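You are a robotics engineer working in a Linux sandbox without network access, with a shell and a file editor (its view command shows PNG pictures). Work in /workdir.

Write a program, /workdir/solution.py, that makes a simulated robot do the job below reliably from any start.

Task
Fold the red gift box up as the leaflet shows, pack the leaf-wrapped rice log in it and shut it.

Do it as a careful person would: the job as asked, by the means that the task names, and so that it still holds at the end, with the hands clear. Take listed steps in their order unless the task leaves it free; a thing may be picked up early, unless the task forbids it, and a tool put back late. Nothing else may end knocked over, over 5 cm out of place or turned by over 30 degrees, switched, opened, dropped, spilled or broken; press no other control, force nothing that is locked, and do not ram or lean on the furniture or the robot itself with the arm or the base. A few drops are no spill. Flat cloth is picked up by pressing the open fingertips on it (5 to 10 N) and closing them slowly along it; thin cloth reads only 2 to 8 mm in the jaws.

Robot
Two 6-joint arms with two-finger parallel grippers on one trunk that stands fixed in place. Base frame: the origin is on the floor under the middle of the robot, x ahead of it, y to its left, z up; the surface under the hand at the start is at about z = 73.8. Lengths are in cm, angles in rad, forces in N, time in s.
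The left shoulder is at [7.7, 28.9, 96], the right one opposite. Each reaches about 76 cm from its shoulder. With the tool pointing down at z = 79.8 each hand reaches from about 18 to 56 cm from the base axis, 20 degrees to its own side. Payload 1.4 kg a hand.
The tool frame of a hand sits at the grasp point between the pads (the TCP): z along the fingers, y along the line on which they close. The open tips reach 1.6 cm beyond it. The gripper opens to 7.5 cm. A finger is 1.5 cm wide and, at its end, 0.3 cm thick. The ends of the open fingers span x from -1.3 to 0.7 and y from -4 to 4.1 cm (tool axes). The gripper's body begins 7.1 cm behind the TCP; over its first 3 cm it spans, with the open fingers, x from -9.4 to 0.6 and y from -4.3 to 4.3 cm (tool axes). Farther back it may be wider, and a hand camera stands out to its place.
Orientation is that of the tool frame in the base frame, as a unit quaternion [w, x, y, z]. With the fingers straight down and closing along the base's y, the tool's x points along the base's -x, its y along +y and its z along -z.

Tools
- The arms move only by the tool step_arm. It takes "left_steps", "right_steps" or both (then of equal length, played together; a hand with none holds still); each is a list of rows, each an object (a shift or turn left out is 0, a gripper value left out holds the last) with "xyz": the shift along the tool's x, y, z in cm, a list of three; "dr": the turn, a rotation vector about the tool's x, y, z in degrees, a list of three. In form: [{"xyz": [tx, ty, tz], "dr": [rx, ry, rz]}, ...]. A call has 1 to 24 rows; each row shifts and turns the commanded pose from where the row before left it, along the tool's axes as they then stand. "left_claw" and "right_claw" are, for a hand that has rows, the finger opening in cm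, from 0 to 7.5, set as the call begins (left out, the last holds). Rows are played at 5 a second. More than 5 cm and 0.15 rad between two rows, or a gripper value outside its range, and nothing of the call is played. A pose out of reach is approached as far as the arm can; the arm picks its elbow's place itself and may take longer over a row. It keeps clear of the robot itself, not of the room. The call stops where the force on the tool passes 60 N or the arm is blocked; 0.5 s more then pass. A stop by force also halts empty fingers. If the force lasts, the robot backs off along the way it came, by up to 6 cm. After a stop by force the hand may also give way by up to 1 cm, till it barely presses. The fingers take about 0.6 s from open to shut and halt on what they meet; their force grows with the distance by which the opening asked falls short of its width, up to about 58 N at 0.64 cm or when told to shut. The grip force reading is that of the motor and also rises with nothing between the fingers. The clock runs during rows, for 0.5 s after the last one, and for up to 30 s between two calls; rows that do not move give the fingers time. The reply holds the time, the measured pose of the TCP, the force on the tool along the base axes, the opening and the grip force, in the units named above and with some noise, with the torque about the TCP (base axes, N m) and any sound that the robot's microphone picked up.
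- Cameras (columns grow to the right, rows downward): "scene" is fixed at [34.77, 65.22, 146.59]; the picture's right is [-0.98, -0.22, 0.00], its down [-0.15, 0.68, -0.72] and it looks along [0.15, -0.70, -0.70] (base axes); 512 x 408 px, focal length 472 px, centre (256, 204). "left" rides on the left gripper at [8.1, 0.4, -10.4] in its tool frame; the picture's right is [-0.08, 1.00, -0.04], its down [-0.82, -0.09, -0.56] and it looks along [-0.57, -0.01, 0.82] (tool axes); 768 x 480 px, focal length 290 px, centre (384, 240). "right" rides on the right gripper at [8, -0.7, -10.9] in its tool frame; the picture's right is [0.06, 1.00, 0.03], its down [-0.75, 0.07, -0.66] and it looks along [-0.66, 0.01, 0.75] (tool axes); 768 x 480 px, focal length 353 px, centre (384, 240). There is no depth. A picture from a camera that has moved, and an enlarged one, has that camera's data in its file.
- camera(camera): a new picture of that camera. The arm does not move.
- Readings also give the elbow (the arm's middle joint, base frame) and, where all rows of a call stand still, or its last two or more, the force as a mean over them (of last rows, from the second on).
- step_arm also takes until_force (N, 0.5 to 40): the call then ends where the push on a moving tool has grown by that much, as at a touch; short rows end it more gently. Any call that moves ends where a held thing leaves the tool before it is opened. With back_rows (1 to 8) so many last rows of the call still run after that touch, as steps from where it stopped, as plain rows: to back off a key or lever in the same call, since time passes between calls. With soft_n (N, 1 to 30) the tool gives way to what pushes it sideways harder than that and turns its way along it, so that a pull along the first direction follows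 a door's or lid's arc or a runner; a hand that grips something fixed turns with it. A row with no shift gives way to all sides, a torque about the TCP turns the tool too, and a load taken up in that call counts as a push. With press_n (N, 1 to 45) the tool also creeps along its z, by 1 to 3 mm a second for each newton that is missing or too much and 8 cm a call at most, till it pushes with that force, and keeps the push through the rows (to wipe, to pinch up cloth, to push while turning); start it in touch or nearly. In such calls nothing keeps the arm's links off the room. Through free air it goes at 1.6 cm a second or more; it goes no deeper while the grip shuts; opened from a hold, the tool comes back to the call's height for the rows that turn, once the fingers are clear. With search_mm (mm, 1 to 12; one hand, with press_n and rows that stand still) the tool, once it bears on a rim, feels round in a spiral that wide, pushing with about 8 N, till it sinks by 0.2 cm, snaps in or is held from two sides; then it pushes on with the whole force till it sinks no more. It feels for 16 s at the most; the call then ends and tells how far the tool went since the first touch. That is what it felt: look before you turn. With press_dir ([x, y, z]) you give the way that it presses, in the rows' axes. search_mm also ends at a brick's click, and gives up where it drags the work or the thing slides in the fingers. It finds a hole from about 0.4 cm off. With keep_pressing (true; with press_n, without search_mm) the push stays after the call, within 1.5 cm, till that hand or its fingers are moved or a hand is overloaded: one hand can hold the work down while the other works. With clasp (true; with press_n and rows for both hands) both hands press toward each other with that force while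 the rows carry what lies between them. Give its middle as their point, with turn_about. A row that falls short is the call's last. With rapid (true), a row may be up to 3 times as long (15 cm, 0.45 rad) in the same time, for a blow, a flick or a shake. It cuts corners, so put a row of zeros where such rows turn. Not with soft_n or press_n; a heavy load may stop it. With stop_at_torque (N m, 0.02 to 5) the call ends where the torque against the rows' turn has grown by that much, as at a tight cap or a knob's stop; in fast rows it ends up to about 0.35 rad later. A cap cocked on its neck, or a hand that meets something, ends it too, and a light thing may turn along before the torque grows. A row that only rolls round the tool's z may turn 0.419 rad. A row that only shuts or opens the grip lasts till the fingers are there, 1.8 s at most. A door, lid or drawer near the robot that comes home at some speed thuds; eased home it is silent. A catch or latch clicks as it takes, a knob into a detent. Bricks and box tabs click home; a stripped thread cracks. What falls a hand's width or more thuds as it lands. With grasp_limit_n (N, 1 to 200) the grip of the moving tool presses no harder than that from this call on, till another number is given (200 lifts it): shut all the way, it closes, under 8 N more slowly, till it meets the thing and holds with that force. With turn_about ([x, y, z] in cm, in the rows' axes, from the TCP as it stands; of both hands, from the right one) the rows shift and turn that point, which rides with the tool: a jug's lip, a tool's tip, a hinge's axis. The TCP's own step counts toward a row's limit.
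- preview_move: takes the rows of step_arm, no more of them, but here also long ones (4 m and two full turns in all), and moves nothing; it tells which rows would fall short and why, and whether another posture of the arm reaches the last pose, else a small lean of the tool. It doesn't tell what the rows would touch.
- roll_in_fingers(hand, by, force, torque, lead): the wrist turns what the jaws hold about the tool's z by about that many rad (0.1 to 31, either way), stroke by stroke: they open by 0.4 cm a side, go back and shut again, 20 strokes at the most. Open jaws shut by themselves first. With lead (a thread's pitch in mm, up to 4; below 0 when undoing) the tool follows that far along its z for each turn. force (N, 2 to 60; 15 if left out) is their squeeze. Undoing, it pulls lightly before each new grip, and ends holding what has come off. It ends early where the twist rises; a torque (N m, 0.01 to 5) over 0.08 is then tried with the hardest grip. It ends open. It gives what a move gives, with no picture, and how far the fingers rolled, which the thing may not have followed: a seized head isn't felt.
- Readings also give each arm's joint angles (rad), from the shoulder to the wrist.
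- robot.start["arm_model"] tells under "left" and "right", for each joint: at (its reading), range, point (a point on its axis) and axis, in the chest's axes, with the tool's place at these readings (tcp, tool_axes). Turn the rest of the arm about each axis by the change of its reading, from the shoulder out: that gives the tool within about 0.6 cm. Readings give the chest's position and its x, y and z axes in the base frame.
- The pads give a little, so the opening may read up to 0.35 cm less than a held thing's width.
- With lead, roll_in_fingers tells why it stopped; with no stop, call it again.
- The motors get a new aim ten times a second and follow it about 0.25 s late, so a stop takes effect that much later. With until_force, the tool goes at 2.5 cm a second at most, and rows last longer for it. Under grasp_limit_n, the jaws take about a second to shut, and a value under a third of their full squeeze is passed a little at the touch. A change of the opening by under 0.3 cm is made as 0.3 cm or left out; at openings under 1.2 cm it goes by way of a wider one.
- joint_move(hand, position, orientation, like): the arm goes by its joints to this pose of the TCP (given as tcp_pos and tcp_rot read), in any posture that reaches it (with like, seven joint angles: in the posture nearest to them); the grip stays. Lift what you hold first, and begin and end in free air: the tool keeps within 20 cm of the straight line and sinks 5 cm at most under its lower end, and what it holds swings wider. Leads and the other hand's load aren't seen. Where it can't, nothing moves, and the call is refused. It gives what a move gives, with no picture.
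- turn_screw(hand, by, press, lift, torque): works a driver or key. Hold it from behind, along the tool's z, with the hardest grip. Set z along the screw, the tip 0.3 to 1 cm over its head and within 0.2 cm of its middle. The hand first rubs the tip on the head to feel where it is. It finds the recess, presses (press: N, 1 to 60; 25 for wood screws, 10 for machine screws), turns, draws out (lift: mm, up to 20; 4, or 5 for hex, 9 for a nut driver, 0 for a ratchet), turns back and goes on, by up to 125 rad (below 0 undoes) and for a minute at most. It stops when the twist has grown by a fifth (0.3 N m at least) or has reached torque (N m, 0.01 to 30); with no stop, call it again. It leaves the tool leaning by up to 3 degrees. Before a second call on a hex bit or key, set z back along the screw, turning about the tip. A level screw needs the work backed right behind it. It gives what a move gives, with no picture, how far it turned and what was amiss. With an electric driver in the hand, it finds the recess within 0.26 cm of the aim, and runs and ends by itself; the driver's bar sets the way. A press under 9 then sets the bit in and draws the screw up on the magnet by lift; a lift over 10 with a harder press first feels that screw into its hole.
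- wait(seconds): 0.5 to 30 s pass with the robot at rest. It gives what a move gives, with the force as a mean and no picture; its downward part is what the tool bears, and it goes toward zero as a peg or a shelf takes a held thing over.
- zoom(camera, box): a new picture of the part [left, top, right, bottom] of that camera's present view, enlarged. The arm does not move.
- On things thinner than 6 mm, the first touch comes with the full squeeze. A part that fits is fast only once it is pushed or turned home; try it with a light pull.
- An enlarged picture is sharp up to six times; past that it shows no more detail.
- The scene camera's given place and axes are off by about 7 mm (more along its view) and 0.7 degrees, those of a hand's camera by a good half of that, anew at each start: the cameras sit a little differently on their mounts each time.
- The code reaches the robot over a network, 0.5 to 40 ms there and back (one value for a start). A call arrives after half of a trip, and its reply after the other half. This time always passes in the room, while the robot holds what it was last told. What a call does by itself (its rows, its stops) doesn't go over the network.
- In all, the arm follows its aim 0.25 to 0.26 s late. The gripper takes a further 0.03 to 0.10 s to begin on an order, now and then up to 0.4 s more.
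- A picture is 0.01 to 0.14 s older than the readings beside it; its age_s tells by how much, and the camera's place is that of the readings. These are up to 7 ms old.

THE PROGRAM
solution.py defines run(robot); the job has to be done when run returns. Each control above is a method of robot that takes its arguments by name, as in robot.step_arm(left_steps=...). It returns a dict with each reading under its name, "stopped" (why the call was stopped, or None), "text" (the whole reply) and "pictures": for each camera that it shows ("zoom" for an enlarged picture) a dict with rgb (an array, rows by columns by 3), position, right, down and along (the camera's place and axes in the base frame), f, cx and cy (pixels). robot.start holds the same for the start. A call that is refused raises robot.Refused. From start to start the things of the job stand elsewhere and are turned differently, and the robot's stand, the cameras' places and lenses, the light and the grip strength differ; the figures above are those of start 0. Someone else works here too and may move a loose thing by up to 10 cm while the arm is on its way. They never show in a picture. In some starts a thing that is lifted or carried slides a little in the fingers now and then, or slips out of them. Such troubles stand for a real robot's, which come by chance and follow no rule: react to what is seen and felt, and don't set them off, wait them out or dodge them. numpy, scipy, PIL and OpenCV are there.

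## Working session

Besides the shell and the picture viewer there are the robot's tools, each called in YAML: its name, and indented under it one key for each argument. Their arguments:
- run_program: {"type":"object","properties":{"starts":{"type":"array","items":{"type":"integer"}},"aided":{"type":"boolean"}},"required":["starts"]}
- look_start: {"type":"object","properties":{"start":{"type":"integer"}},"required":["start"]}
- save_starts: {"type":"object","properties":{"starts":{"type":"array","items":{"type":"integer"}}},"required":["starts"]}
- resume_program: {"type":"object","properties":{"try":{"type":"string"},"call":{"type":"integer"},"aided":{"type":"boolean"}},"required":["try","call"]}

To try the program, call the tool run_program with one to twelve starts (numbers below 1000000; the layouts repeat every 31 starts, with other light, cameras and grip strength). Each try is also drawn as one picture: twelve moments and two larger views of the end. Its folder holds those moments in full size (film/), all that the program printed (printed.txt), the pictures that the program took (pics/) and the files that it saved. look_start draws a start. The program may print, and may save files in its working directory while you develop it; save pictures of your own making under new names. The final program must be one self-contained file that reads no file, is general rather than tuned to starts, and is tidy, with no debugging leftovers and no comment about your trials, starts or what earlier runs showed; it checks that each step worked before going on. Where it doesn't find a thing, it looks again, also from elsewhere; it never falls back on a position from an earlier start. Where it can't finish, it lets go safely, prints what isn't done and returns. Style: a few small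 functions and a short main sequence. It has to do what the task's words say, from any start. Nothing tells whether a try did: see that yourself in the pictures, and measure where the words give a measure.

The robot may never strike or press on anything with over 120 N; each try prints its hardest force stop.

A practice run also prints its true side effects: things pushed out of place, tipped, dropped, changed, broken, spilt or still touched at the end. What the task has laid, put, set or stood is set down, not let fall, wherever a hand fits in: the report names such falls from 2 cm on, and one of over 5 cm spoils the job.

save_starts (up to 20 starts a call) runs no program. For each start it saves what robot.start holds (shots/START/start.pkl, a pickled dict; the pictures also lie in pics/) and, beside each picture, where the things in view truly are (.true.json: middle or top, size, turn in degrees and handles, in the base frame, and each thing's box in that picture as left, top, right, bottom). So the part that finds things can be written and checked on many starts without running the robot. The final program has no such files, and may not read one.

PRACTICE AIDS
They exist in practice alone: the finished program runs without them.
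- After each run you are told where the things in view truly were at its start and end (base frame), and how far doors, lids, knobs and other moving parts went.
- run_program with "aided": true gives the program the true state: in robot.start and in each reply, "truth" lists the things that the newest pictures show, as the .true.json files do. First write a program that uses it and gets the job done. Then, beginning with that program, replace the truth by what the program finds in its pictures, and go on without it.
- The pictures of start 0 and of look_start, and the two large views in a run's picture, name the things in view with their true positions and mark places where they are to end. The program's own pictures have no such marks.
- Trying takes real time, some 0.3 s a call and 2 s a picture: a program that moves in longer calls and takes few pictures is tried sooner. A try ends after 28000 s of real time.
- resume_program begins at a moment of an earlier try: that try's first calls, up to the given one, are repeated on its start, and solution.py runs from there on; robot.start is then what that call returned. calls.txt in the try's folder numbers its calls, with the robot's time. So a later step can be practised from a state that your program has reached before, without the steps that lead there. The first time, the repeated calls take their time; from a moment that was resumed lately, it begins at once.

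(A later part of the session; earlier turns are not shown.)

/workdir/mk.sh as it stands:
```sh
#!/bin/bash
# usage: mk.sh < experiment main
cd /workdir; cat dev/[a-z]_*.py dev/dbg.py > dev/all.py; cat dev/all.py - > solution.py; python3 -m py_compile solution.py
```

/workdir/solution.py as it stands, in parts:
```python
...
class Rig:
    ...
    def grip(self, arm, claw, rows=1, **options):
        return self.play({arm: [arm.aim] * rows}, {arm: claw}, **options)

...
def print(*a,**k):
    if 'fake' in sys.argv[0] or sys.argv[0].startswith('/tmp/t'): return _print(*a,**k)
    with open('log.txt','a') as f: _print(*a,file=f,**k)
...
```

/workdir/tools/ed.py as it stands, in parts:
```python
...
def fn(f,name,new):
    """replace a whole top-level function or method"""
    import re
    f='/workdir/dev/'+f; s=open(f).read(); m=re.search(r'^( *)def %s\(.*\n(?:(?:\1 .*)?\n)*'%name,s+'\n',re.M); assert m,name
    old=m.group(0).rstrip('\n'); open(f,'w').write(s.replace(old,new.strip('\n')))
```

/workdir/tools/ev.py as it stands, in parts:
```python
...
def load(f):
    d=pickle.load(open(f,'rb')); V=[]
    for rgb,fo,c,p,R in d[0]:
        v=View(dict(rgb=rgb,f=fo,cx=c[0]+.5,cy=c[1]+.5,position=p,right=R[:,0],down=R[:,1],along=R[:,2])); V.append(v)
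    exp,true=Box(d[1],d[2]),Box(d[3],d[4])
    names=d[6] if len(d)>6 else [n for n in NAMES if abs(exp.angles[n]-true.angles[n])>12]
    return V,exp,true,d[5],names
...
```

```bash
cd /workdir && cat dev/f_fold.py dev/g_lid.py dev/d_things.py
```

```text
# ------------------------------------------------------------------ folding

def hold_down(rig, arm, p, R, opening=0):
    fly(rig, arm, (p + 9 * UP, R), opening)
    rig.move(arm, [(p + UP, R), (p, R), arm.pressing(p, R, -11 * UP)], 1.5)


def by_finger(point, R, opening, way):
    """The hand's pose that puts at `point` the fingertip which lies toward `way`."""
    return point - R[:, 1] * np.sign(R[:, 1] @ way) * opening / 2, R


def pry(rig, arm, box, name, along, camera, bend, hold=0, most=58):
    """Bend a flap up from a panel that lies flat: one fingertip presses behind the crease,
    the other squeezes the flap, and the hand tips over."""
    _, crease, way, corners = PANELS[name]
    outward, angle = np.degrees(np.arctan2(way[1], way[0])), box.slope(name)
    crease, due = (laid(place, crease + along * np.cross(UP, way)) for place in (box.place, rig.goal))
    out, across = heading(box.heading + outward), heading(box.heading + outward + 90)
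    span = ((corners - PANELS[name][1]) @ way).max() * np.cos(np.radians(angle))
    flat = angle < 9
    opening, press = 7.5 if angle > 60 else min(span + 1.8, 7.5), 22 if flat else 10

    def axes(lean):
        return box.hand(camera, lean, outward, 6)

    def tipped(lean, press, share=0.0, slide=0.0):
        at = pivot + slide * across
        return arm.pressing(*by_finger(at, axes(lean), arm.opening, -out), -press * UP, at + share * arm.opening * out)

    def tell(): print('|%.2f %.2f t%.1f'%(arm.opening,((arm.tip()[0]-crease)@out-arm.opening/2*abs(arm.tip()[1][:,1]@out)),np.degrees(np.arcsin(arm.tip()[1][:,2]@out))),'F%.0f g%.0f'%(arm.force[2],rig.reply[arm.name+'_grip_force']),end=' ')
    p = crease + (0 if angle > 60 else span + 0.5 - opening / 2) * out + CARD * UP
    fly(rig, arm, (p + 7.5 * UP, axes(4)), opening)
    landing = arm.pressing(p, axes(-1.5), -press * UP, p - opening / 4 * out) if flat else arm.pressing(p, axes(-1.5), -5 * UP)
    rig.move(arm, [(p + 0.5 * UP, axes(-1.5)), landing], 1.0)
    rig.grip(arm, 0, grasp_limit_n=7 if flat else 4)
    pivot = (arm.tip()[0] - out * arm.opening / 2) * [1, 1, 0] + CARD * UP
    print('   pry',name,round(angle),round(bend),end=' '); tell()
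    if arm.opening < 1:
        rig.grip(arm, 0, grasp_limit_n=15)
        way = [tipped(lean, 1.5) for lean in np.linspace(-5, min(bend - 90, 61), 10)]
        back = way[::-1]
    else:
        top = np.clip(bend - angle - 6, 15, most)
        way = [tipped(-1.5, press, share) for share in np.linspace(0.25, 0, 14) if flat]
        way += [tipped(lean, np.interp(lean, [10, 40], [press, 10])) for lean in np.r_[-1.5:6:0.35 if flat else 2, 8:top:3.5, top]]
        astray = np.clip((due - crease) @ across, -2.5, 2.5)
        back = [tipped(top, 8, 0, astray)] + [tipped(lean, 3, 0, astray) for lean in np.r_[top:top / 2:-6]]
    rig.move(arm, way, rest=5 * hold); tell()
    rig.move(arm, back); tell()
    rig.grip(arm, min(arm.opening + 2, 7.5), grasp_limit_n=200)
    rig.move(arm, [(arm.tip()[0] + 7.5 * UP, None)]); print()


def lay_wall_over(rig, box, bend):
    """Hold the base with the left hand and press the front wall down toward it with the right."""
    arm, R = rig.right, box.hand(90, 48, 0, 14)

    def on_wall(angle, off=0.25):
        u, z, _ = 4.0 * heading(angle) + off * heading(angle - 90)
        return box.at(-5.09 - u, 1.5, z + CARD / 2), R

    hold_down(rig, rig.left, box.at(2.8, 2.5), box.hand(90, 22, 180, 10))
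    fly(rig, arm, on_wall(box.angles["front"], 2), 0)
    way = [on_wall(angle) for angle in np.linspace(box.angles["front"], bend, 8)]
    rig.move(arm, way + [arm.pressing(*way[-1], -3 * UP)], 1.0, rest=20); own(rig,arm,'over %d'%bend,rig.left)
    rig.move(arm, way[::-1] + [on_wall(85, 3)], 1.5)
    lift_off(rig, rig.left)


def lift_off(rig, arm, far=8.0):
    p, R = arm.tip()
    rig.move(arm, [(p, R), (p + far * UP, R)], 1.5)


def on_lid(box, wall, slope, far, radius=5.71):
    """The left hand's pose `far` up a lid of some slope, when the back wall stands at an angle."""
    u, z, _ = radius * heading(wall) + far * heading(slope)
    return box.at(5.09 + u, 2.5, z + CARD / 2), box.hand(90, 90 - slope, 180, 26 if radius < 6 else 14)


def lift_lid(rig, box):
    """Pinch the tuck flap and draw it up, taut, so that the lid stays off the table."""
    arm, edge = rig.left, 15.67 + 5.22 * np.cos(np.radians(box.angles["tuck"]))
    before, under = (by_finger(*on_lid(box, 0.3, 33, 0, radius), 6, -UP) for radius in (edge + 4, edge - 1.7))
    fly(rig, arm, (before[0] + 5 * UP, before[1]), 6)
    rig.move(arm, [before, under], 1.2, rest=1)
    rig.move(arm, [on_lid(box, 0, 33, 3.5, 15.67)], 0.5, claw=0, grasp_limit_n=20)
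    way = [on_lid(box, angle, 33 + 0.7 * angle, 3.5, 15.67 + angle / 130) for angle in range(10, 81, 10)]
    rig.move(arm, way, 1.5, rest=15); own(rig,arm,'up',rig.right)
    rig.move(arm, way[:2:-1], 1.5)
    draw_back(rig, arm, 4.5, 5)


def bend_back_wall(rig, box, bend, hold):
    """Clamp the lid, press the back wall on its crease with it and swing it in past upright."""
    arm, along, push = rig.left, heading(box.heading), 3.0
    wall, slope = box.angles["back"], box.angles["back"] + box.angles["lid"]
    fly(rig, arm, on_lid(box, wall, slope + box.angles["tuck"] / 3.5, 18), 7.5)
    rig.move(arm, [on_lid(box, wall, slope + box.angles["tuck"] / 3.5, 13)], 1.5)
    rig.move(arm, [on_lid(box, wall, slope, 12), on_lid(box, wall, slope, 8.2)], 1.2, claw=4.5, rest=1)
    rig.grip(arm, 0, grasp_limit_n=25)
    p, R = on_lid(box, wall, slope, 0)
    down = (p - on_lid(box, wall, slope, 1)[0]) @ R
    far = (p - arm.tip()[0]) @ R @ down
    for angle in [*range(int(wall) + 15, 90, 15), 96, 106, 112, 113, 124, 136, bend, bend]:
        radial, tangent = (along * u + UP * z for u, z, _ in (heading(angle), heading(angle + 90)))
        p, R = on_lid(box, angle, np.interp(angle, [wall, 96, 113, 150], [slope, 72, 77, 114]), far)
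        press = np.interp(angle, [80, 100, 113, 130, 148], [0, 5, 10, 7, 3])
        rig.move(arm, [arm.pressing(p, R, push * tangent - press * radial, p + far * R @ down)], 1.0)
        if angle == 113:
            shot(rig,box,'leaving',rig.right,(8,0))
            rig.move(rig.right, [(box.at(0.5, 2.5, 2), None), (box.at(-1, 2.5, 7), None)], 1.5)
            rig.holder = None
            stand_by(rig, rig.right)
        hinge = arm.tip()[0] + far * arm.tip()[1] @ down - box.at(5.09, 0, CARD / 2)
        if angle == 112 and hinge @ along > 1.2:
            raise Trouble("the back wall does not follow the lid")
        if angle > 120:
            slid = hinge @ along + np.sqrt(max(5.65 ** 2 - hinge[2] ** 2, 1))
            box, hinge = box.changed(slid * along), hinge - slid * along
        push = np.clip(push - 1.2 * hinge @ tangent, 0, 7)
        if angle>95: shot(rig,box,'%d push %.1f far %.2f a %.0f %s'%(angle,push,far,np.degrees(np.arctan2(hinge[2],hinge@along)),box.place),None,(8,0))
    rig.grip(arm, None, 5 * hold + 1)
    rig.move(arm, [on_lid(box, *pose, far + 0.3) for pose in np.linspace((bend, 110), (88, 86), 7)], 1.2)
    rig.grip(arm, 4.5, grasp_limit_n=200)
    rig.move(arm, [on_lid(box, 88, 86, 11), on_lid(box, 88, 88, 16.5)])


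def turn_box(rig, box, goal):
    """Take the box by its front wall, with the grip that gets farthest, and slide it toward a place. Returns the place reached."""
    places = np.linspace(box.place, goal, 15)

    def reachable(arm, camera):
        way = [(at.at(-5.2, 4 * arm.side, 3), at.hand(camera * arm.side, slant=12)) for at in map(Box, places)]
        q = posture(arm, way[0][0] + 6 * UP, way[0][1], 0.0, (0, 0.2))
        for count, pose in enumerate(way):
            q = None if q is None else arm.reach(*pose, q)
            if q is None:
                return arm, way[:count]
        return arm, way

    arm, way = max((reachable(arm, camera) for camera in (90, -90) for arm in rig.arms), key=lambda found: len(found[1]))
    if len(way) < 2:
        raise Trouble("the box is out of reach")
    fly(rig, arm, (way[0][0] + 6 * UP, way[0][1]), 4)
    rig.move(arm, way[:1], 1.5, rest=1)
    rig.grip(arm, 0, grasp_limit_n=25)
    rig.move(arm, way, 1.0, rest=2)
    rig.grip(arm, 3, grasp_limit_n=200)
    lift_off(rig, arm, 6)
    return places[len(way) - 1]


def fold_ear(rig, arm, box, wall, bend, hold):
    """Sweep an ear in with the shut fingertips, low down, while the other hand holds the box."""
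    side, end = arm.side, -1 if wall == "front" else 1

    def pose(angle, aside=0.0):
        out, inward, _ = 3.3 * heading(angle) + 0.5 * heading(angle - 90)
        u, z, _ = 1.4 * heading(box.angles[wall]) + max(inward, 0) * heading(box.angles[wall] + 90)
        yaw, lean = (np.interp(angle, [30, 120, 160], part) for part in (
            ([25, 8, 2], [55, 55, 48]) if wall == "front" else ([0, 28, 50], [55, 53, 48])))
        return (box.at(end * (5.09 + u - min(inward, 0)), side * (8.85 + out + aside), z + 0.7 * aside),
                box.hand(180 + side * yaw, lean, side * (yaw - 90)))

    first = box.angles[f"{arm.name} {wall} ear"] - 25
    fly(rig, arm, pose(first, 5), 0)
    way = [pose(angle) for angle in np.linspace(first, bend, 10)]
    rig.move(arm, way + [arm.pressing(*way[-1], 1.2 * end * heading(box.heading))], 1.0, rest=5 * hold); own(rig,arm,'ear %s'%(way[-1][0]-arm.tip()[0]))
    rig.move(arm, [pose(115), pose(90), pose(80, 7)], 1.5)


def hold_ear(rig, arm, box, wall):
    """Pinch an ear and tip it down onto the base, which stands its wall upright."""
    end, upright = (-1, 0) if wall == "front" else (1, max(24, 100 - box.angles[wall]))
    last = min(93, 134 - upright)

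    def pose(angle):
        u, z, _ = 2.6 * heading(angle) + 2.8 * heading(angle + 90)
        return box.at(end * (5.09 + u), 8.9 * arm.side, z), box.hand(180, slant=upright + end * (angle - 90))

    p, R = pose(box.angles[wall])
    fly(rig, arm, (p + 6 * UP, R), 5)
    rig.move(arm, [(p, R)], 1.5, rest=1)
    rig.grip(arm, 0, grasp_limit_n=15)
    rig.holder = arm
    rig.move(arm, [pose(last), arm.pressing(*pose(last), -4 * UP)], 0.7); own(rig,arm,'pressed')
    (p, R), axis, crease = arm.tip(), heading(box.heading + 90 * end), box.at(5.09 * end, 8.9 * arm.side, CARD / 2)
    for turn in np.radians(np.arange(0, 12, 1.5)):
        back = rot(axis * turn)
        rig.move(arm, [arm.pressing(crease + back @ (p - crease), back @ R, -4 * UP, crease)])
        if rotvec(arm.tip()[1] @ R.T) @ axis > np.radians(3):
            break
    own(rig,arm,'eased')


def at_side(arm, box, v, z, lean=57, opening=0):
    """The hand's pose that puts its inner fingertip at a point of the plane in which its side of the box rolls up."""
    R = box.hand(180, lean, -90 * arm.side, 32 if opening else np.interp(z, [1, 7], [14, 32]))
    return by_finger(box.at(1.3, arm.side * v, z), R, opening, heading(box.heading - 90 * arm.side))


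def scoop_side(rig, arm, box):
    """Get under a side's lifted edge and swing it up toward the ears."""
    edge = 15.27 + 5.53 * np.cos(np.radians(box.slope(arm.name + " inner")))
    fly(rig, arm, at_side(arm, box, edge + 1.2, 5), 0)
    way = [(edge + 1.2, 0.1), (edge - 1.8, 0), (edge - 2, 2.5), (18, 5), (16.3, 7.2), (14.4, 8.5), (12.4, 9.3), (10, 9.4), (7.8, 9.3)]
    rig.move(arm, [at_side(arm, box, *step) for step in way], 1.0, rest=10); own(rig,arm,'up',rig.holder)
    rig.move(arm, [at_side(arm, box, 17, 10)], 1.5)


def turn_side_in(rig, arm, box):
    """Back the outer wall with one fingertip, swing the inner wall down over the ears with the other, and squeeze."""
    fly(rig, arm, at_side(arm, box, 21, 7.5, 55, 5.6), 5.6)
    for step in [(19, 5.8, 55, 5.6), (13.7, 5.8, 55, 5.6), (11.4, 7.1, 55, 5.6), (8.7, 7.4, 55, 5.6), (7.5, 6.6, 52, 5.6),
                 (5.3, 7.0, 39, 5.6), (4.2, 5.8, 14, 5.2), (4.6, 4.2, 4, 4.7), (5.5, 2.5, 2, 3.8), (6.4, 1.6, 0, 2.9), (7.5, 2, 0, 1.8)]:
        p, R = at_side(arm, box, *step)
        rig.move(arm, [(p, R)], 1.0, claw=step[3], grasp_limit_n=200); own(rig,arm,'%.1f %.1f'%(step[0],arm.tip()[0][2]-p[2]),rig.holder)
        if arm.tip()[0][2] > p[2] + 1.7:
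            raise Trouble("an inner wall does not fold over")
    rig.move(arm, [at_side(arm, box, 8.55, 2.2, 0, 0.6)], 0.4, claw=0, grasp_limit_n=37, rest=5); own(rig,arm,'shut %.2f'%arm.opening,rig.holder)
    if arm.opening < 0.4:
        raise Trouble("an inner wall is not between the jaws")


def lock_side(rig, arm, box):
    """Rock the squeezing jaws inward: the inner fingertip drags the inner wall down until its tab enters the base."""
    def rocked(lean, press, lever):
        p, R = at_side(arm, box, 8.55, 2, -lean, 0.6 + 3.9 * np.sin(np.radians(lean)))
        return arm.pressing(p, R, -press * UP, box.at(1.3, (8.8 - lever) * arm.side, 2))

    for lean, press, lever in ((0, 12, 0), (4, 18, 6), (8, 24, 6.3), (12, 28, 5.7), (16, 30, 5.3), (20, 32, 5)):
        rig.move(arm, [rocked(lean, press, lever)], 0.7, rest=3); click="click" in rig.reply["text"]; own(rig,arm,'lean %d is %.0f gap %.2f g%.0f z%.1f'%(lean,np.degrees(np.arcsin(arm.tip()[1][2,1])),arm.opening,rig.reply[arm.name+'_grip_force'],arm.tip()[0][2]),rig.arms[arm is rig.left])
        if click:
            break
    rig.move(arm, [rocked(lean, 6, 3)], 2.0, claw=0, grasp_limit_n=4); own(rig,arm,'eased %.2f'%arm.opening,rig.arms[arm is rig.left])
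    rig.move(arm, [arm.tip()], claw=arm.opening + 1, grasp_limit_n=200, rest=1)
    rig.move(arm, [at_side(arm, box, 4.8, 2.8, 3, 7.5)], 0.4, claw=7.5)
    lift_off(rig, arm)


def press_rim(rig, arm, box):
    """Press a side wall's top home; the fingertips stand staggered, so that one is sure to be on it."""
    p, R = box.at(-1.5, 8.65 * arm.side, 5.9), box.hand(75 * arm.side, slant=-5)
    fly(rig, arm, (p + 4 * UP, R), 2.6)
    way = [arm.pressing(p, R, -press * (UP + 0.15 * heading(box.heading + 90 * arm.side))) for press in (0, 8, 16, 24)]
    rig.move(arm, way, 1.0, rest=10); own(rig,arm,'rim %s'%(arm.tip()[0]-p),rig.arms[arm is rig.left])
    rig.move(arm, way[::-1] + [(p + 4 * UP, R)], 2.0)


def hold_side(rig, arm, box):
    """Pinch a finished side wall and press the box on the table with it."""
    p, R = box.at(-1.2, 8.83 * arm.side, 2.5), box.hand(180, slant=36)
    fly(rig, arm, (p + 6 * UP, R), 4)
    rig.move(arm, [(p, R)], 1.5, rest=1)
    rig.grip(arm, 0, grasp_limit_n=15)
    rig.holder = arm
    rig.move(arm, [arm.pressing(p, R, -4 * UP)])


def pack_log(rig, box):
    """Carry the log to the box's side, over the wall and down onto the base."""
    arm, (p, R) = pick_log(rig, lambda log: [(rig.right, plan_carry(rig.right, log, [np.r_[box.at(0.6, 0)[:2], box.place[2] + np.pi / 2]], (0,)))])
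    beside = p + 18 * heading(box.heading + 90 * arm.side)
    rig.move(arm, [(arm.tip(arm.aim)[0] + 5 * UP, None), (beside + 10.5 * UP, R), (p + 10.5 * UP, R)], 1.5, rest=1); shot(rig,box,'over %.2f %s'%(arm.opening,log_truth(rig)),arm)
    if arm.opening > 3:
        rig.move(arm, [(p + CARD * UP, R)], 1.2, rest=1); shot(rig,box,'down %.2f %s'%(arm.opening,log_truth(rig)),arm)
    let_go(rig, arm, arm.opening + 1.0)

# ------------------------------------------------------------------ the lid

def at_wing(arm, box, v, ahead, opening):
    """The hand's pose beside the upright lid, with its front fingertip `ahead` of the lid's plane."""
    return by_finger(box.at(5.1 - ahead, arm.side * v, 10.7), box.hand(90 * arm.side, slant=64), opening, -heading(box.heading))


def work_wing(rig, arm, box, steps):
    for step in steps:
        rig.move(arm, [at_wing(arm, box, *step)], 1.0, claw=step[2], grasp_limit_n=200)


def hold_wing(rig, arm, box):
    """Gather the lid upright by a flat wing and pinch that."""
    ahead = 3.75 + 6 * np.tan(np.radians(box.angles["lid"]))
    fly(rig, arm, at_wing(arm, box, 16, ahead, 7.5), 7.5)
    work_wing(rig, arm, box, [(7.5, ahead, 7.5), (7.5, 2, 4), (7.5, 0, 0)])


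def hold_tuck(rig, arm, box):
    """Pinch the tuck flap and stand the lid upright with it."""
    def pose(lid, far):
        u, z, _ = 9.96 * heading(90 + lid) + far * heading(90 + lid + box.angles["tuck"])
        return box.at(5.1 + u, 2 * arm.side, 5.8 + z), box.hand(90 * arm.side, lid + box.angles["tuck"])

    fly(rig, arm, pose(box.angles["lid"], 8), 4)
    rig.move(arm, [pose(box.angles["lid"], 1.5)], 1.5)
    rig.grip(arm, 0, grasp_limit_n=30)
    rig.move(arm, [pose(0, 1.5)])


def draw_back(rig, arm, opening, far):
    rig.grip(arm, opening, grasp_limit_n=200)
    p, R = arm.tip()
    rig.move(arm, [(p - far * R[:, 2], R)], 1.5)


def fold_wing(rig, arm, box, gap):
    """Sweep a wing round from behind with the jaws open and squeeze it toward the lid."""
    holder = rig.arms[arm is rig.left]
    hold_tuck(rig, holder, box)
    fly(rig, arm, at_wing(arm, box, 16, -1.5, 5.2), 5.2)
    for step in [(12, -1.5, 5.2), (11.6, 1.5, 5.2), (10.4, 3, 5.2), (8.3, 3.6, 5.2), (5.9, 3.1, 4.4), (5.9, 1.8, 2.3), (5.9, gap - 0.1, gap)]:
        work_wing(rig, arm, box, [step])
    rig.grip(arm, None, 20); own(rig,arm,'wing %.2f'%arm.opening,holder)
    work_wing(rig, arm, box, [(6, 2.8, 4), (16, 2.8, 4)])
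    draw_back(rig, holder, 4, 6.5)


def on_tuck(box, v, lid, tuck, lean, far, off=0.0):
    """The left hand's pose with its shut fingertips on the outside of the tuck flap, for given bends of lid and flap."""
    u, z, _ = 9.96 * heading(90 + lid) + far * heading(90 + lid + tuck) + (0.2 + off) * heading(lid + tuck)
    return box.at(5.15 + u, v, 5.8 + z), box.hand(90, lean, 0, 25)


def fold_tuck(rig, box, bend):
    arm, first = rig.left, box.angles["tuck"]
    way = [on_tuck(box, 2.5, 0, tuck, np.interp(tuck, [75, 120], [3, 35]), 4.5) for tuck in np.linspace(first, bend, 9)]
    fly(rig, arm, on_tuck(box, 2.5, 0, first, 5, 4.5, 2.5), 0)
    rig.move(arm, way, 1.0); own(rig,arm,'tuck',rig.right)
    rig.grip(arm, None, 10)
    rig.move(arm, way[:3:-1] + [(way[4][0] + 5 * UP, None)], 1.5)


def behind_box(box, gap):
    """The right hand's pose with the edge of its shut fingers along the back wall."""
    return box.at(5.75 + gap, -3.3 - 2 * gap, 3.2 + gap / 2), box.hand(180, 64, 90)


def shut_lid(rig, box, bend):
    """Straddle the tuck flap's crease: one fingertip keeps the flap bent in while the other lowers the lid."""
    arm, back = rig.left, heading(box.heading)

    def lid_point(lid, far):
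        u, z, _ = far * heading(90 + lid) + 0.1 * heading(lid)
        return box.at(5.1 + u, -3, 5.8 + z)

    def straddle(lid, tuck, off=0.0):
        p, R = on_tuck(box, -3, lid, tuck, max(lid + tuck / 2 - 90, 3, 14 - 0.4 * lid), 3.3, off)
        normal = np.cross(heading(box.heading + 90), lid_point(lid, 1) - lid_point(lid, 0))
        opening = np.clip(abs((lid_point(lid, 0) - p) @ normal / (R[:, 1] @ normal)), 2.7, 4.5)
        return by_finger(p, R, opening, -back), opening

    first, lead = (box.angles["lid"], box.angles["tuck"]), np.zeros(3)
    steps = [straddle(*step) for step in (*np.linspace(first, (np.clip(first[0] + 6, 32, 50), bend - 10), 5), (54, bend), (68, bend))]
    steps += [(by_finger(lid_point(lid, 6.7), box.hand(90, lean, 0, 25), opening, back), opening)
              for lid, lean, opening in ((71, 25, 3.8), (75, 10, 4.4), (82, -5, 4.9), (90, -12, 4.9))]
    fly(rig, arm, *straddle(*first, 3))
    for (p, R), opening in steps:
        rig.move(arm, [(p + lead, R)], 0.8, claw=opening); own(rig,arm,'%s %.1f'%(p-arm.tip()[0],opening))
        lead = np.clip(lead + 0.6 * (p - arm.tip()[0]), -1.2, 1.2)
    rig.move(arm, [arm.pressing(p, R, -4 * UP)], 0.8, rest=40); shot(rig,box,'pressed',arm,(0,0))
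    lift_off(rig, arm)

# ------------------------------------------------------ the log and the table

LOG_RADIUS, LOG_CORE = 2.25, 4.0


def yellowness(colours):
    return (colours[..., 1] - colours[..., 2]) / (colours[..., 1] + colours[..., 2] + 20)


def find_log(view, around=(52, -8), radius=36):
    """The log's place (x, y, heading of its axis in rad) and how well its shape shows (0 to 1), or None."""
    colours, cells = table_map(view, LOG_RADIUS)
    red, yellow = redness(colours), yellowness(colours)
    near = np.linalg.norm(cells[..., :2] - around[:2], axis=-1) < radius
    coloured = near & (red + yellow > 0.14)
    if coloured.sum() < 200:
        return None
    green = near & (red < min(np.percentile(red[coloured], 35) - 0.06, 0.07)) & (yellow > 0.13)
    green = cv2.morphologyEx(green.astype(np.uint8), cv2.MORPH_CLOSE, np.ones((5, 5), np.uint8))
    count, labels = cv2.connectedComponents(cv2.morphologyEx(green, cv2.MORPH_OPEN, np.ones((3, 3), np.uint8)))
    blobs = [labels == i for i in range(1, count) if 40 < (labels == i).sum() < 700]
    if not blobs:
        return None
    blob = max(blobs, key=lambda b: np.nansum(yellow[b] - 2 * red[b]))
    middle = cells[blob].mean(0)
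    close = np.linalg.norm(cells - middle, axis=-1) < 12
    rays, evidence = unit(cells[close] - view.p), np.where(blob, 1.0, -1.0 * coloured)[close]

    def cover(place):
        core = laid(place, [(u, 0, LOG_RADIUS) for u in np.linspace(-LOG_CORE, LOG_CORE, 9)]) - view.p
        gap = np.sqrt(abs((core ** 2).sum(1) - (rays @ core.T) ** 2).min(1))
        return np.clip(LOG_RADIUS + 0.5 - gap, 0, 1)

    first = max((vec(*middle[:2], turn) for turn in np.arange(0, np.pi, 0.15)), key=lambda p: cover(p) @ evidence)
    place = minimize(lambda p: -cover(p) @ evidence, first, method="Nelder-Mead",
                     options={"initial_simplex": first + np.eye(4, 3) * [1, 1, 0.15], "xatol": 0.01}).x
    return place, cover(place) @ (evidence > 0) / max(cover(place).sum(), 0.8 * blob.sum())


def bare_table(view, box):
    """Which cells of the table's map show bare table top."""
    colours = table_map(view, cell=1.0)[0]
    points, outward = outline_samples()
    rim = view.colours(view.project(laid(box.place, [points + 1.5 * outward])))[0]
    hue, rim = (np.stack([redness(c), yellowness(c)], -1) for c in (colours, rim))
    return (abs(hue - np.median(rim[rim.sum(1) > 0.12], axis=0)) < [0.04, 0.075]).all(-1)


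def find_room(views, box, log):
    """The table's near edge (x as a polynomial of y), where to fold the box (x, y), and where the log can wait meanwhile."""
    cells = table_map(views[0], cell=1.0)[1]
    free = sum(cv2.morphologyEx(bare_table(view, box).astype(np.uint8), cv2.MORPH_OPEN, np.ones((3, 3))) * weight
               for view, weight in zip(views, [3] + [1] * len(views))) >= 3
    free = free.astype(np.uint8)
    for points in (box.edges(), laid(log, mirrored([(-8, 4), (8, 4)]) @ np.eye(2, 3))):
        cv2.fillConvexPoly(free, cv2.convexHull(np.round((points - cells[0, 0])[:, 1::-1]).astype(np.int32)), 1)
    free = cv2.morphologyEx(free, cv2.MORPH_CLOSE, np.ones((3, 3)))
    y = np.arange(-25, 30)

    def step_at(line):
        rows = np.round(line[0] + line[1] * y - cells[0, 0, 0]).astype(int) + np.arange(-5, 5)[:, None]
        return (free[rows, y - int(cells[0, 0, 1])].mean(1) * np.sign(np.arange(-5, 5) + 0.5)).sum()

    edge, slope = max(itertools.product(range(14, 42), np.arange(-0.4, 0.41, 0.04)), key=step_at)
    centre = vec(np.interp(edge, [26, 38], [43, 47]), 3)
    clearance = cv2.distanceTransform(free, cv2.DIST_L2, 5)
    spots = [vec(*centre + (far * heading(way))[:2], np.radians(way + 90)) for far in (29, 31) for way in range(-60, -34, 5)]
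    return (slope, edge), centre, max(spots, key=lambda s: min(clearance[tuple((s[:2] - cells[0, 0, :2]).astype(int))], 9)
                                      - 0.1 * np.linalg.norm(s[:2] - centre - [19, -22]))
```

```bash
cd /workdir && python3 - <<'E'
import glob,json
for d in sorted(glob.glob('shots/*'),key=lambda s:int(s.split('/')[-1])):
    fs=glob.glob(d+'/**/*scene*.true.json',recursive=True)
    if not fs: continue
    T=json.load(open(fs[0]))
    T=T if isinstance(T,list) else T.get('things',T)
    for t in T:
        if 'log' in t['name']: print(d,t.get('size'),t.get('centre'),t.get('yaw'),end=' | ')
print()
E
cat tools/ed.py; tail -30 solution.py; cat runs/094_start*/log.txt | tail -20
```

```text
shots/0 [4.6, 12.5, 4.4] [56.2, -11.8, 76.0] -72.0 | shots/1 [4.6, 12.5, 4.4] [56.4, -15.0, 75.5] -105.0 | shots/2 [4.6, 12.5, 4.4] [67.4, -9.9, 75.6] -75.0 | shots/3 [4.6, 12.5, 4.4] [52.4, -5.6, 75.7] 123.0 | shots/4 [4.6, 12.5, 4.4] [48.1, -14.3, 76.5] 30.0 | shots/5 [4.6, 12.5, 4.4] [69.2, -15.1, 75.3] 52.0 | shots/6 [4.6, 12.5, 4.4] [57.0, -15.2, 75.6] -130.0 | shots/7 [4.6, 12.5, 4.4] [67.1, -1.6, 77.2] 101.0 | shots/8 [4.6, 12.5, 4.4] [54.9, -6.5, 76.1] -104.0 | shots/9 [4.6, 12.5, 4.4] [39.8, -15.7, 77.1] 148.0 | shots/10 [4.6, 12.5, 4.4] [57.0, -20.9, 76.0] 19.0 | shots/11 [4.6, 12.5, 4.4] [51.9, -12.9, 76.2] -5.0 | shots/12 [4.6, 12.5, 4.4] [67.2, -3.7, 76.4] 162.0 | shots/13 [4.6, 12.5, 4.4] [55.3, -7.7, 76.9] 57.0 | shots/14 [4.6, 12.5, 4.4] [53.5, -17.8, 76.0] -115.0 | shots/15 [4.6, 12.5, 4.4] [66.4, -16.8, 75.2] 93.0 | shots/16 [4.6, 12.5, 4.4] [51.7, -5.2, 75.3] 40.0 | shots/17 [4.6, 12.5, 4.4] [46.0, -20.4, 75.8] 148.0 | shots/18 [4.6, 12.5, 4.4] [54.4, -21.0, 75.7] -126.0 | shots/19 [4.6, 12.5, 4.4] [58.4, -22.4, 76.8] -39.0 | shots/20 [4.6, 12.5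, 4.4] [57.2, -12.5, 76.9] -154.0 | shots/21 [4.6, 12.5, 4.4] [69.9, -12.1, 76.1] -17.0 | shots/22 [4.6, 12.5, 4.4] [68.3, -17.3, 76.0] -110.0 | shots/23 [4.6, 12.5, 4.4] [56.5, -16.2, 75.9] 44.0 | shots/24 [4.6, 12.5, 4.4] [56.7, -19.7, 75.4] -175.0 | shots/25 [4.6, 12.5, 4.4] [63.2, -14.6, 76.0] 40.0 | shots/26 [4.6, 12.5, 4.4] [53.8, -23.6, 76.4] 16.0 | shots/27 [4.6, 12.5, 4.4] [67.9, -16.1, 75.6] 73.0 | shots/28 [4.6, 12.5, 4.4] [39.6, -4.3, 75.4] 89.0 | shots/29 [4.6, 12.5, 4.4] [72.3, -10.6, 75.4] -101.0 | shots/30 [4.6, 12.5, 4.4] [53.1, -7.7, 76.4] 142.0 | shots/31 [4.6, 12.5, 4.4] [56.2, -11.8, 76.0] -72.0 | shots/38 [4.6, 12.5, 4.4] [67.1, -1.6, 77.2] 101.0 | shots/52 [4.6, 12.5, 4.4] [70.0, -12.0, 76.1] -17.0 | shots/62 [4.6, 12.5, 4.4] [56.2, -11.8, 76.0] -72.0 | shots/69 [4.6, 12.5, 4.4] [67.1, -1.6, 77.2] 101.0 | shots/83 [4.6, 12.5, 4.4] [70.0, -12.0, 76.1] -17.0 | shots/93 [4.6, 12.5, 4.4] [56.2, -11.8, 76.0] -72.0 | shots/1000 [4.6, 12.5, 4.4] [54.9, -6.5, 76.1] -104.0 | shots/5000 [4.6, 12.5, 4.4] [39.8, -15.7, 77.1] 148.0 | shots/77777 [4.6, 12.5, 4.4] [72.3, -10.6, 75.4] -101.0 | 
def sub(f,a,b,n=1):
    f='/workdir/dev/'+f; s=open(f).read(); assert a in s,(f,a); open(f,'w').write(s.replace(a,b) if n==0 else s.replace(a,b,n))
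def fn(f,name,new):
    """replace a whole top-level function or method"""
    import re
    f='/workdir/dev/'+f; s=open(f).read(); m=re.search(r'^( *)def %s\(.*\n(?:(?:\1 .*)?\n)*'%name,s+'\n',re.M); assert m,name
    old=m.group(0).rstrip('\n'); open(f,'w').write(s.replace(old,new.strip('\n')))
_print=print
def print(*a,**k):
    if 'fake' in sys.argv[0] or sys.argv[0].startswith('/tmp/t'): return _print(*a,**k)
    with open('log.txt','a') as f: _print(*a,file=f,**k)
def closeup(rig,arm,point,half=30):
    v=rig.look(arm); c=v.project(point); return rig.robot.zoom(camera=arm.name,box=[int(c[0]-1.6*half),int(c[1]-half),int(c[0]+1.6*half),int(c[1]+half)])
def midway(robot,state,n,first,last=None,holder=None):
    rig=restore(robot,state)[0]
    if 'fake' not in sys.argv[0]:
        rig.note(robot.start) if 'left_tcp_pos' in robot.start else rig.note(rig.robot.wait(seconds=0.5))
        rig.robot.n+=n-pickle.load(open('/workdir/runs/'+state+'.pkl','rb'))[1]
        for arm in rig.arms: rig.anchor(arm,arm.q)
    RIG[:]=[rig]; rig.box=true_box(rig).changed(rig.off) if 0 else rig.box
    stand_by(rig); [rig.look(a) for a in rig.arms]; rig.overview(); rig.box=true_box(rig).changed(rig.off)
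    survey(rig); names=[f.__name__ for f in STEPS]
    for step in STEPS[names.index(first):]:
        if not carry_out(rig,step): print('GAVE UP'); break
        save(rig,step.__name__)
        if step.__name__==last: break
def log_truth(rig):
    if not rig.robot.T: return ''
    rig.overview(); t=rig.robot.T['leaf-wrapped rice log']; return 'log %s t%d'%(t['centre'],t['tilt'])
@guarded
def run(robot):
    rig=Rig(Spy(robot)); RIG[:]=[rig]
    calibrate(rig); spot=spot_log(rig)
    for k in range(8):
        arm,(p,R)=pick_log(rig,lambda log:[(rig.right,plan_carry(rig.right,log,[spot],(0,10,-10,20,-20)))])
        rig.move(arm,[(p+3.5*UP,R)],1.2,rest=5); say(rig,'up %.2f %.1f %s'%(arm.opening,rig.reply[arm.name+'_grip_force'],log_truth(rig)),arm)
        rig.move(arm,[(p,R)],1.2,rest=1); let_go(rig,arm,6.5)
1 0.8:6.60/0.1 1.8:5.09/0.0 2.8:3.60/0.0 3.8:1.80/0.0 4.8:0.00/0.0 5.9:0.00/0.1 
2 1.3:5.71/0.1 2.3:4.20/0.1 3.4:2.69/0.1 4.4:1.20/0.1 5.4:0.00/0.0 6.4:0.00/0.1 
4 1.3:5.86/0.0 2.3:4.37/0.2 3.3:2.86/0.0 4.3:1.10/0.0 5.3:0.00/18.8 6.4:0.00/18.0 
7 0.7:6.55/0.0 1.7:4.87/0.1 2.7:3.31/0.0 3.8:1.82/0.0 4.8:0.10/0.1 5.8:0.10/0.1 
1.3:5.71/0.2 2.4:4.20/0.1 3.4:4.20/0.1 4.4:4.20/0.2 5.4:4.20/0.1 
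1.1:4.20/8.5 1.4:4.37/3.0 1.3:4.20/8.6 1.2:4.20/8.1 1.3:4.20/8.1 1.3:4.34/2.4 1.3:4.18/9.1 1.1:4.18/8.9 1.5:4.25/5.3 1.1:4.27/4.4 
1.3:4.32/2.4 1.3:4.15/9.3 1.4:4.32/2.8 1.5:4.22/4.8 1.6:4.25/4.1 1.3:4.25/4.1 1.2:4.15/8.8 1.5:4.10/17.2 1.5:4.13/3.6 1.6:4.13/3.9 
1.3:4.20/3.0 1.3:4.10/5.0 1.5:4.13/4.2 1.4:4.20/2.6 1.5:4.18/2.4 1.4:4.18/2.1 1.3:4.10/5.3 1.4:4.13/3.9 1.3:4.13/3.8 1.3:4.20/2.5 
```

```bash
cd /workdir && python3 - <<'E'
import sys; sys.path.insert(0,'tools')
from ed import *
fn('e_moves.py','close_softly','''
def close_softly(rig, arm):
    """Bring the jaws near the log, then shut them with a force that leaves no dent. Returns whether they hold it."""
    rig.grip(arm, 5.3, grasp_limit_n=200)
    rig.grip(arm, 0, grasp_limit_n=3.5); print('grip %.2f/%.1f'%(arm.opening,rig.reply[arm.name+'_grip_force']),end=' ')
    return 3.5 < arm.opening < 5.0
''')
E
tail -8 solution.py > /tmp/grip.py; ./mk.sh < /tmp/grip.py
```

```text
(no output)
```

run_program:
  starts: [8,11,39]
  aided: true

```text
start 8: the program ran to its end; ended at 239 s after 180 calls; force stops 0; side effects: rice log broken; picture: runs/096_start8/film.png
truly, at the start (base frame, cm): red gift box middle [33.5, 9.3, 74.0], turned -85.0 degrees; leaf-wrapped rice log middle [54.9, -6.5, 76.1], turned -104.0 degrees; red gift box inside top [33.9, 9.3, 74.1], turned -85.0 degrees; red gift box left outer wall middle [32.4, 21.2, 74.0], turned to -0.0 degrees (shut 90.0, open 0.0); red gift box left wall top middle [32.1, 24.2, 74.0], turned to -0.0 degrees (shut 90.0, open 0.0); red gift box left inner wall middle [31.9, 27.2, 74.0], turned to -0.0 degrees (shut 90.0, open 0.0); red gift box left back ear middle [40.2, 21.0, 74.0], turned to 0.0 degrees (shut 90.0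, open 0.0); red gift box left front ear middle [24.7, 19.6, 74.0], turned to -0.0 degrees (shut 90.0, open 0.0); red gift box back wall middle [41.4, 10.0, 74.0], turned to -0.0 degrees (shut 90.0, open 0.0); red gift box left lid wing middle [48.4, 21.0, 74.0], turned to 0.0 degrees (shut 90.0, open 0.0); red gift box front wall middle [25.6, 8.6, 74.0], turned to 0.0 degrees (shut 90.0, open 0.0); glass with sweet milk middle [38.2, -46.9, 77.9], turned -87.0 degrees; red gift box lid middle [49.2, 10.7, 74.0], turned to -0.0 degrees (shut 90.0, open 0.0); filter chamber middle [40.9, -37.7, 76.5], turned -86.0 degrees; red gift box right outer wall middle [34.5, -2.6, 74.0], turned to -0.0 degrees (shut 90.0, open 0.0); red gift box right back ear middle [42.2, -1.1, 74.0], turned to 0.0 degrees (shut 90.0, open 0.0)
truly, at the end (base frame, cm): red gift box middle [33.5, 9.3, 74.0], turned -85.0 degrees; leaf-wrapped rice log middle [54.6, -6.5, 76.1], turned -103.0 degrees; red gift box inside top [33.9, 9.3, 74.1], turned -85.0 degrees; red gift box left inner wall middle [31.9, 27.2, 74.0], turned to -0.0 degrees (shut 90.0, open 0.0); red gift box left wall top middle [32.1, 24.2, 74.0], turned to -0.0 degrees (shut 90.0, open 0.0); red gift box left outer wall middle [32.4, 21.2, 74.0], turned to -0.0 degrees (shut 90.0, open 0.0); red gift box left front ear middle [24.7, 19.6, 74.0], turned to -0.0 degrees (shut 90.0, open 0.0); red gift box left back ear middle [40.2, 21.0, 74.0], turned to 0.0 degrees (shut 90.0, open 0.0); filter chamber middle [40.9, -37.7, 76.5], turned -86.0 degrees; red gift box front wall middle [25.6, 8.6, 74.0], turned to 0.0 degrees (shut 90.0, open 0.0); red gift box right inner wall middle [35.1, -8.7, 74.0], turned to -0.0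 degrees (shut 90.0, open 0.0); glass with sweet milk middle [38.2, -46.9, 77.9], turned -87.0 degrees; red gift box back wall middle [41.4, 10.0, 74.0], turned to -0.0 degrees (shut 90.0, open 0.0); red gift box right wall top middle [34.8, -5.7, 74.0], turned to -0.0 degrees (shut 90.0, open 0.0); red gift box left lid wing middle [48.4, 21.0, 74.0], turned to 0.0 degrees (shut 90.0, open 0.0); red gift box right front ear middle [26.7, -2.4, 74.0], turned to -0.0 degrees (shut 90.0, open 0.0)
truly, parts that move: red gift box left outer wall turns from 90 (shut) to 0 (open) degrees: -0 at the start, -0 to -0 on the way, -0 at the end; red gift box left wall top turns from 90 (shut) to 0 (open) degrees: -0 at the start, -0 to -0 on the way, -0 at the end; red gift box left inner wall turns from 90 (shut) to 0 (open) degrees: -0 at the start, -0 to -0 on the way, -0 at the end; red gift box left back ear turns from 90 (shut) to 0 (open) degrees: 0 at the start, 0 to 0 on the way, 0 at the end; red gift box left front ear turns from 90 (shut) to 0 (open) degrees: -0 at the start, -0 to -0 on the way, -0 at the end; red gift box back wall turns from 90 (shut) to 0 (open) degrees: -0 at the start, -0 to -0 on the way, -0 at the end; red gift box left lid wing turns from 90 (shut) to 0 (open) degrees: 0 at the start, 0 to 0 on the way, 0 at the end; red gift box front wall turns from 90 (shut) to 0 (open) degrees: 0 at the start, 0 to 0 on the way, 0 at the end

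start 11: the program ran to its end; ended at 240 s after 152 calls; force stops 0; side effects: rice log broken; picture: runs/096_start11/film.png
truly, at the start (base frame, cm): red gift box middle [40.0, 15.8, 74.1], turned -92.0 degrees; leaf-wrapped rice log middle [51.9, -12.9, 76.2], turned -5.0 degrees; red gift box inside top [40.4, 15.8, 74.2], turned -92.0 degrees; glass with sweet milk middle [33.7, -52.8, 78.4], turned -64.0 degrees; filter chamber middle [39.7, -34.9, 76.9], turned -110.0 degrees; red gift box left front ear middle [32.6, 27.1, 74.1], turned to -0.0 degrees (shut 90.0, open 0.0); red gift box left outer wall middle [40.4, 27.8, 74.1], turned to -0.0 degrees (shut 90.0, open 0.0); red gift box left wall top middle [40.5, 30.9, 74.1], turned to -0.0 degrees (shut 90.0, open 0.0); red gift box left inner wall middle [40.6, 33.9, 74.1], turned to -0.0 degrees (shut 90.0, open 0.0); red gift box front wall middle [32.1, 16.1, 74.1], turned to 0.0 degrees (shut 90.0, open 0.0); red gift box left back ear middle [48.2, 26.6, 74.1], turned to 0.0 degrees (shut 90.0, open 0.0); red gift box back wall middle [48.0, 15.6, 74.1], turned to -0.0 degrees (shut 90.0, open 0.0); red gift box left lid wing middle [56.3, 25.7, 74.1], turned to 0.0 degrees (shut 90.0, open 0.0); red gift box right front ear middle [31.9, 5.0, 74.1], turned to -0.0 degrees (shut 90.0, open 0.0); red gift box right outer wall middle [39.7, 3.9, 74.1], turned to -0.0 degrees (shut 90.0, open 0.0); red gift box lid middle [55.8, 15.3, 74.1], turned to -0.0 degrees (shut 90.0, open 0.0)
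truly, at the end (base frame, cm): red gift box middle [40.0, 15.8, 74.1], turned -92.0 degrees; leaf-wrapped rice log middle [51.9, -12.9, 76.2], turned -6.0 degrees; red gift box inside top [40.4, 15.8, 74.2], turned -92.0 degrees; red gift box left front ear middle [32.6, 27.1, 74.1], turned to -0.0 degrees (shut 90.0, open 0.0); red gift box front wall middle [32.1, 16.1, 74.1], turned to 0.0 degrees (shut 90.0, open 0.0); filter chamber middle [39.7, -34.9, 76.9], turned -110.0 degrees; red gift box left outer wall middle [40.4, 27.8, 74.1], turned to -0.0 degrees (shut 90.0, open 0.0); red gift box left wall top middle [40.5, 30.9, 74.1], turned to -0.0 degrees (shut 90.0, open 0.0); red gift box left inner wall middle [40.6, 33.9, 74.1], turned to -0.0 degrees (shut 90.0, open 0.0); red gift box left back ear middle [48.2, 26.6, 74.1], turned to 0.0 degrees (shut 90.0, open 0.0); red gift box right front ear middle [31.9, 5.0, 74.1], turned to -0.0 degrees (shut 90.0, open 0.0); red gift box back wall middle [48.0, 15.6, 74.1], turned to -0.0 degrees (shut 90.0, open 0.0); red gift box right outer wall middle [39.7, 3.9, 74.1], turned to -0.0 degrees (shut 90.0, open 0.0); glass with sweet milk middle [33.7, -52.8, 78.4], turned -64.0 degrees; red gift box right inner wall middle [39.5, -2.2, 74.1], turned to -0.0 degrees (shut 90.0, open 0.0); red gift box right wall top middle [39.6, 0.8, 74.1], turned to -0.0 degrees (shut 90.0, open 0.0)
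truly, parts that move: red gift box left front ear turns from 90 (shut) to 0 (open) degrees: -0 at the start, -0 to -0 on the way, -0 at the end; red gift box left outer wall turns from 90 (shut) to 0 (open) degrees: -0 at the start, -0 to -0 on the way, -0 at the end; red gift box left wall top turns from 90 (shut) to 0 (open) degrees: -0 at the start, -0 to -0 on the way, -0 at the end; red gift box left inner wall turns from 90 (shut) to 0 (open) degrees: -0 at the start, -0 to -0 on the way, -0 at the end; red gift box front wall turns from 90 (shut) to 0 (open) degrees: 0 at the start, 0 to 0 on the way, 0 at the end; red gift box left back ear turns from 90 (shut) to 0 (open) degrees: 0 at the start, 0 to 0 on the way, 0 at the end; red gift box back wall turns from 90 (shut) to 0 (open) degrees: -0 at the start, -0 to -0 on the way, -0 at the end; red gift box left lid wing turns from 90 (shut) to 0 (open) degrees: 0 at the start, 0 to 0 on the way, 0 at the end

start 39: the program ran to its end; ended at 260 s after 200 calls; force stops 0; side effects: rice log broken; picture: runs/096_start39/film.png
truly, at the start (base frame, cm): red gift box middle [33.5, 9.3, 74.0], turned -85.0 degrees; leaf-wrapped rice log middle [54.9, -6.5, 76.1], turned -104.0 degrees; red gift box inside top [33.9, 9.3, 74.1], turned -85.0 degrees; glass with sweet milk middle [38.2, -46.9, 77.9], turned -87.0 degrees; red gift box left front ear middle [24.7, 19.6, 74.0], turned to -0.0 degrees (shut 90.0, open 0.0); red gift box left outer wall middle [32.4, 21.2, 74.0], turned to -0.0 degrees (shut 90.0, open 0.0); filter chamber middle [40.9, -37.7, 76.5], turned -86.0 degrees; red gift box left wall top middle [32.1, 24.2, 74.0], turned to -0.0 degrees (shut 90.0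, open 0.0); red gift box front wall middle [25.6, 8.6, 74.0], turned to 0.0 degrees (shut 90.0, open 0.0); red gift box left inner wall middle [31.9, 27.2, 74.0], turned to -0.0 degrees (shut 90.0, open 0.0); red gift box left back ear middle [40.2, 21.0, 74.0], turned to 0.0 degrees (shut 90.0, open 0.0); red gift box back wall middle [41.4, 10.0, 74.0], turned to -0.0 degrees (shut 90.0, open 0.0); red gift box right front ear middle [26.7, -2.4, 74.0], turned to -0.0 degrees (shut 90.0, open 0.0); red gift box left lid wing middle [48.4, 21.0, 74.0], turned to 0.0 degrees (shut 90.0, open 0.0); red gift box right outer wall middle [34.5, -2.6, 74.0], turned to -0.0 degrees (shut 90.0, open 0.0); red gift box lid middle [49.2, 10.7, 74.0], turned to -0.0 degrees (shut 90.0, open 0.0)
truly, at the end (base frame, cm): red gift box middle [33.5, 9.3, 74.0], turned -85.0 degrees; leaf-wrapped rice log middle [54.9, -6.4, 76.1], turned -104.0 degrees; red gift box inside top [33.9, 9.3, 74.1], turned -85.0 degrees; red gift box left inner wall middle [31.9, 27.2, 74.0], turned to -0.0 degrees (shut 90.0, open 0.0); red gift box left wall top middle [32.1, 24.2, 74.0], turned to -0.0 degrees (shut 90.0, open 0.0); red gift box left outer wall middle [32.4, 21.2, 74.0], turned to -0.0 degrees (shut 90.0, open 0.0); red gift box left front ear middle [24.7, 19.6, 74.0], turned to -0.0 degrees (shut 90.0, open 0.0); red gift box left back ear middle [40.2, 21.0, 74.0], turned to 0.0 degrees (shut 90.0, open 0.0); filter chamber middle [40.9, -37.7, 76.5], turned -86.0 degrees; red gift box front wall middle [25.6, 8.6, 74.0], turned to 0.0 degrees (shut 90.0, open 0.0); red gift box right inner wall middle [35.1, -8.7, 74.0], turned to -0.0 degrees (shut 90.0, open 0.0); glass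 with sweet milk middle [38.2, -46.9, 77.9], turned -87.0 degrees; red gift box back wall middle [41.4, 10.0, 74.0], turned to -0.0 degrees (shut 90.0, open 0.0); red gift box right wall top middle [34.8, -5.7, 74.0], turned to -0.0 degrees (shut 90.0, open 0.0); red gift box left lid wing middle [48.4, 21.0, 74.0], turned to 0.0 degrees (shut 90.0, open 0.0); red gift box right front ear middle [26.7, -2.4, 74.0], turned to -0.0 degrees (shut 90.0, open 0.0)
truly, parts that move: red gift box left front ear turns from 90 (shut) to 0 (open) degrees: -0 at the start, -0 to -0 on the way, -0 at the end; red gift box left outer wall turns from 90 (shut) to 0 (open) degrees: -0 at the start, -0 to -0 on the way, -0 at the end; red gift box left wall top turns from 90 (shut) to 0 (open) degrees: -0 at the start, -0 to -0 on the way, -0 at the end; red gift box front wall turns from 90 (shut) to 0 (open) degrees: 0 at the start, 0 to 0 on the way, 0 at the end; red gift box left inner wall turns from 90 (shut) to 0 (open) degrees: -0 at the start, -0 to -0 on the way, -0 at the end; red gift box left back ear turns from 90 (shut) to 0 (open) degrees: 0 at the start, 0 to 0 on the way, 0 at the end; red gift box back wall turns from 90 (shut) to 0 (open) degrees: -0 at the start, -0 to -0 on the way, -0 at the end; red gift box right front ear turns from 90 (shut) to 0 (open) degrees: -0 at the start, -0 to -0 on the way, -0 at the end
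```

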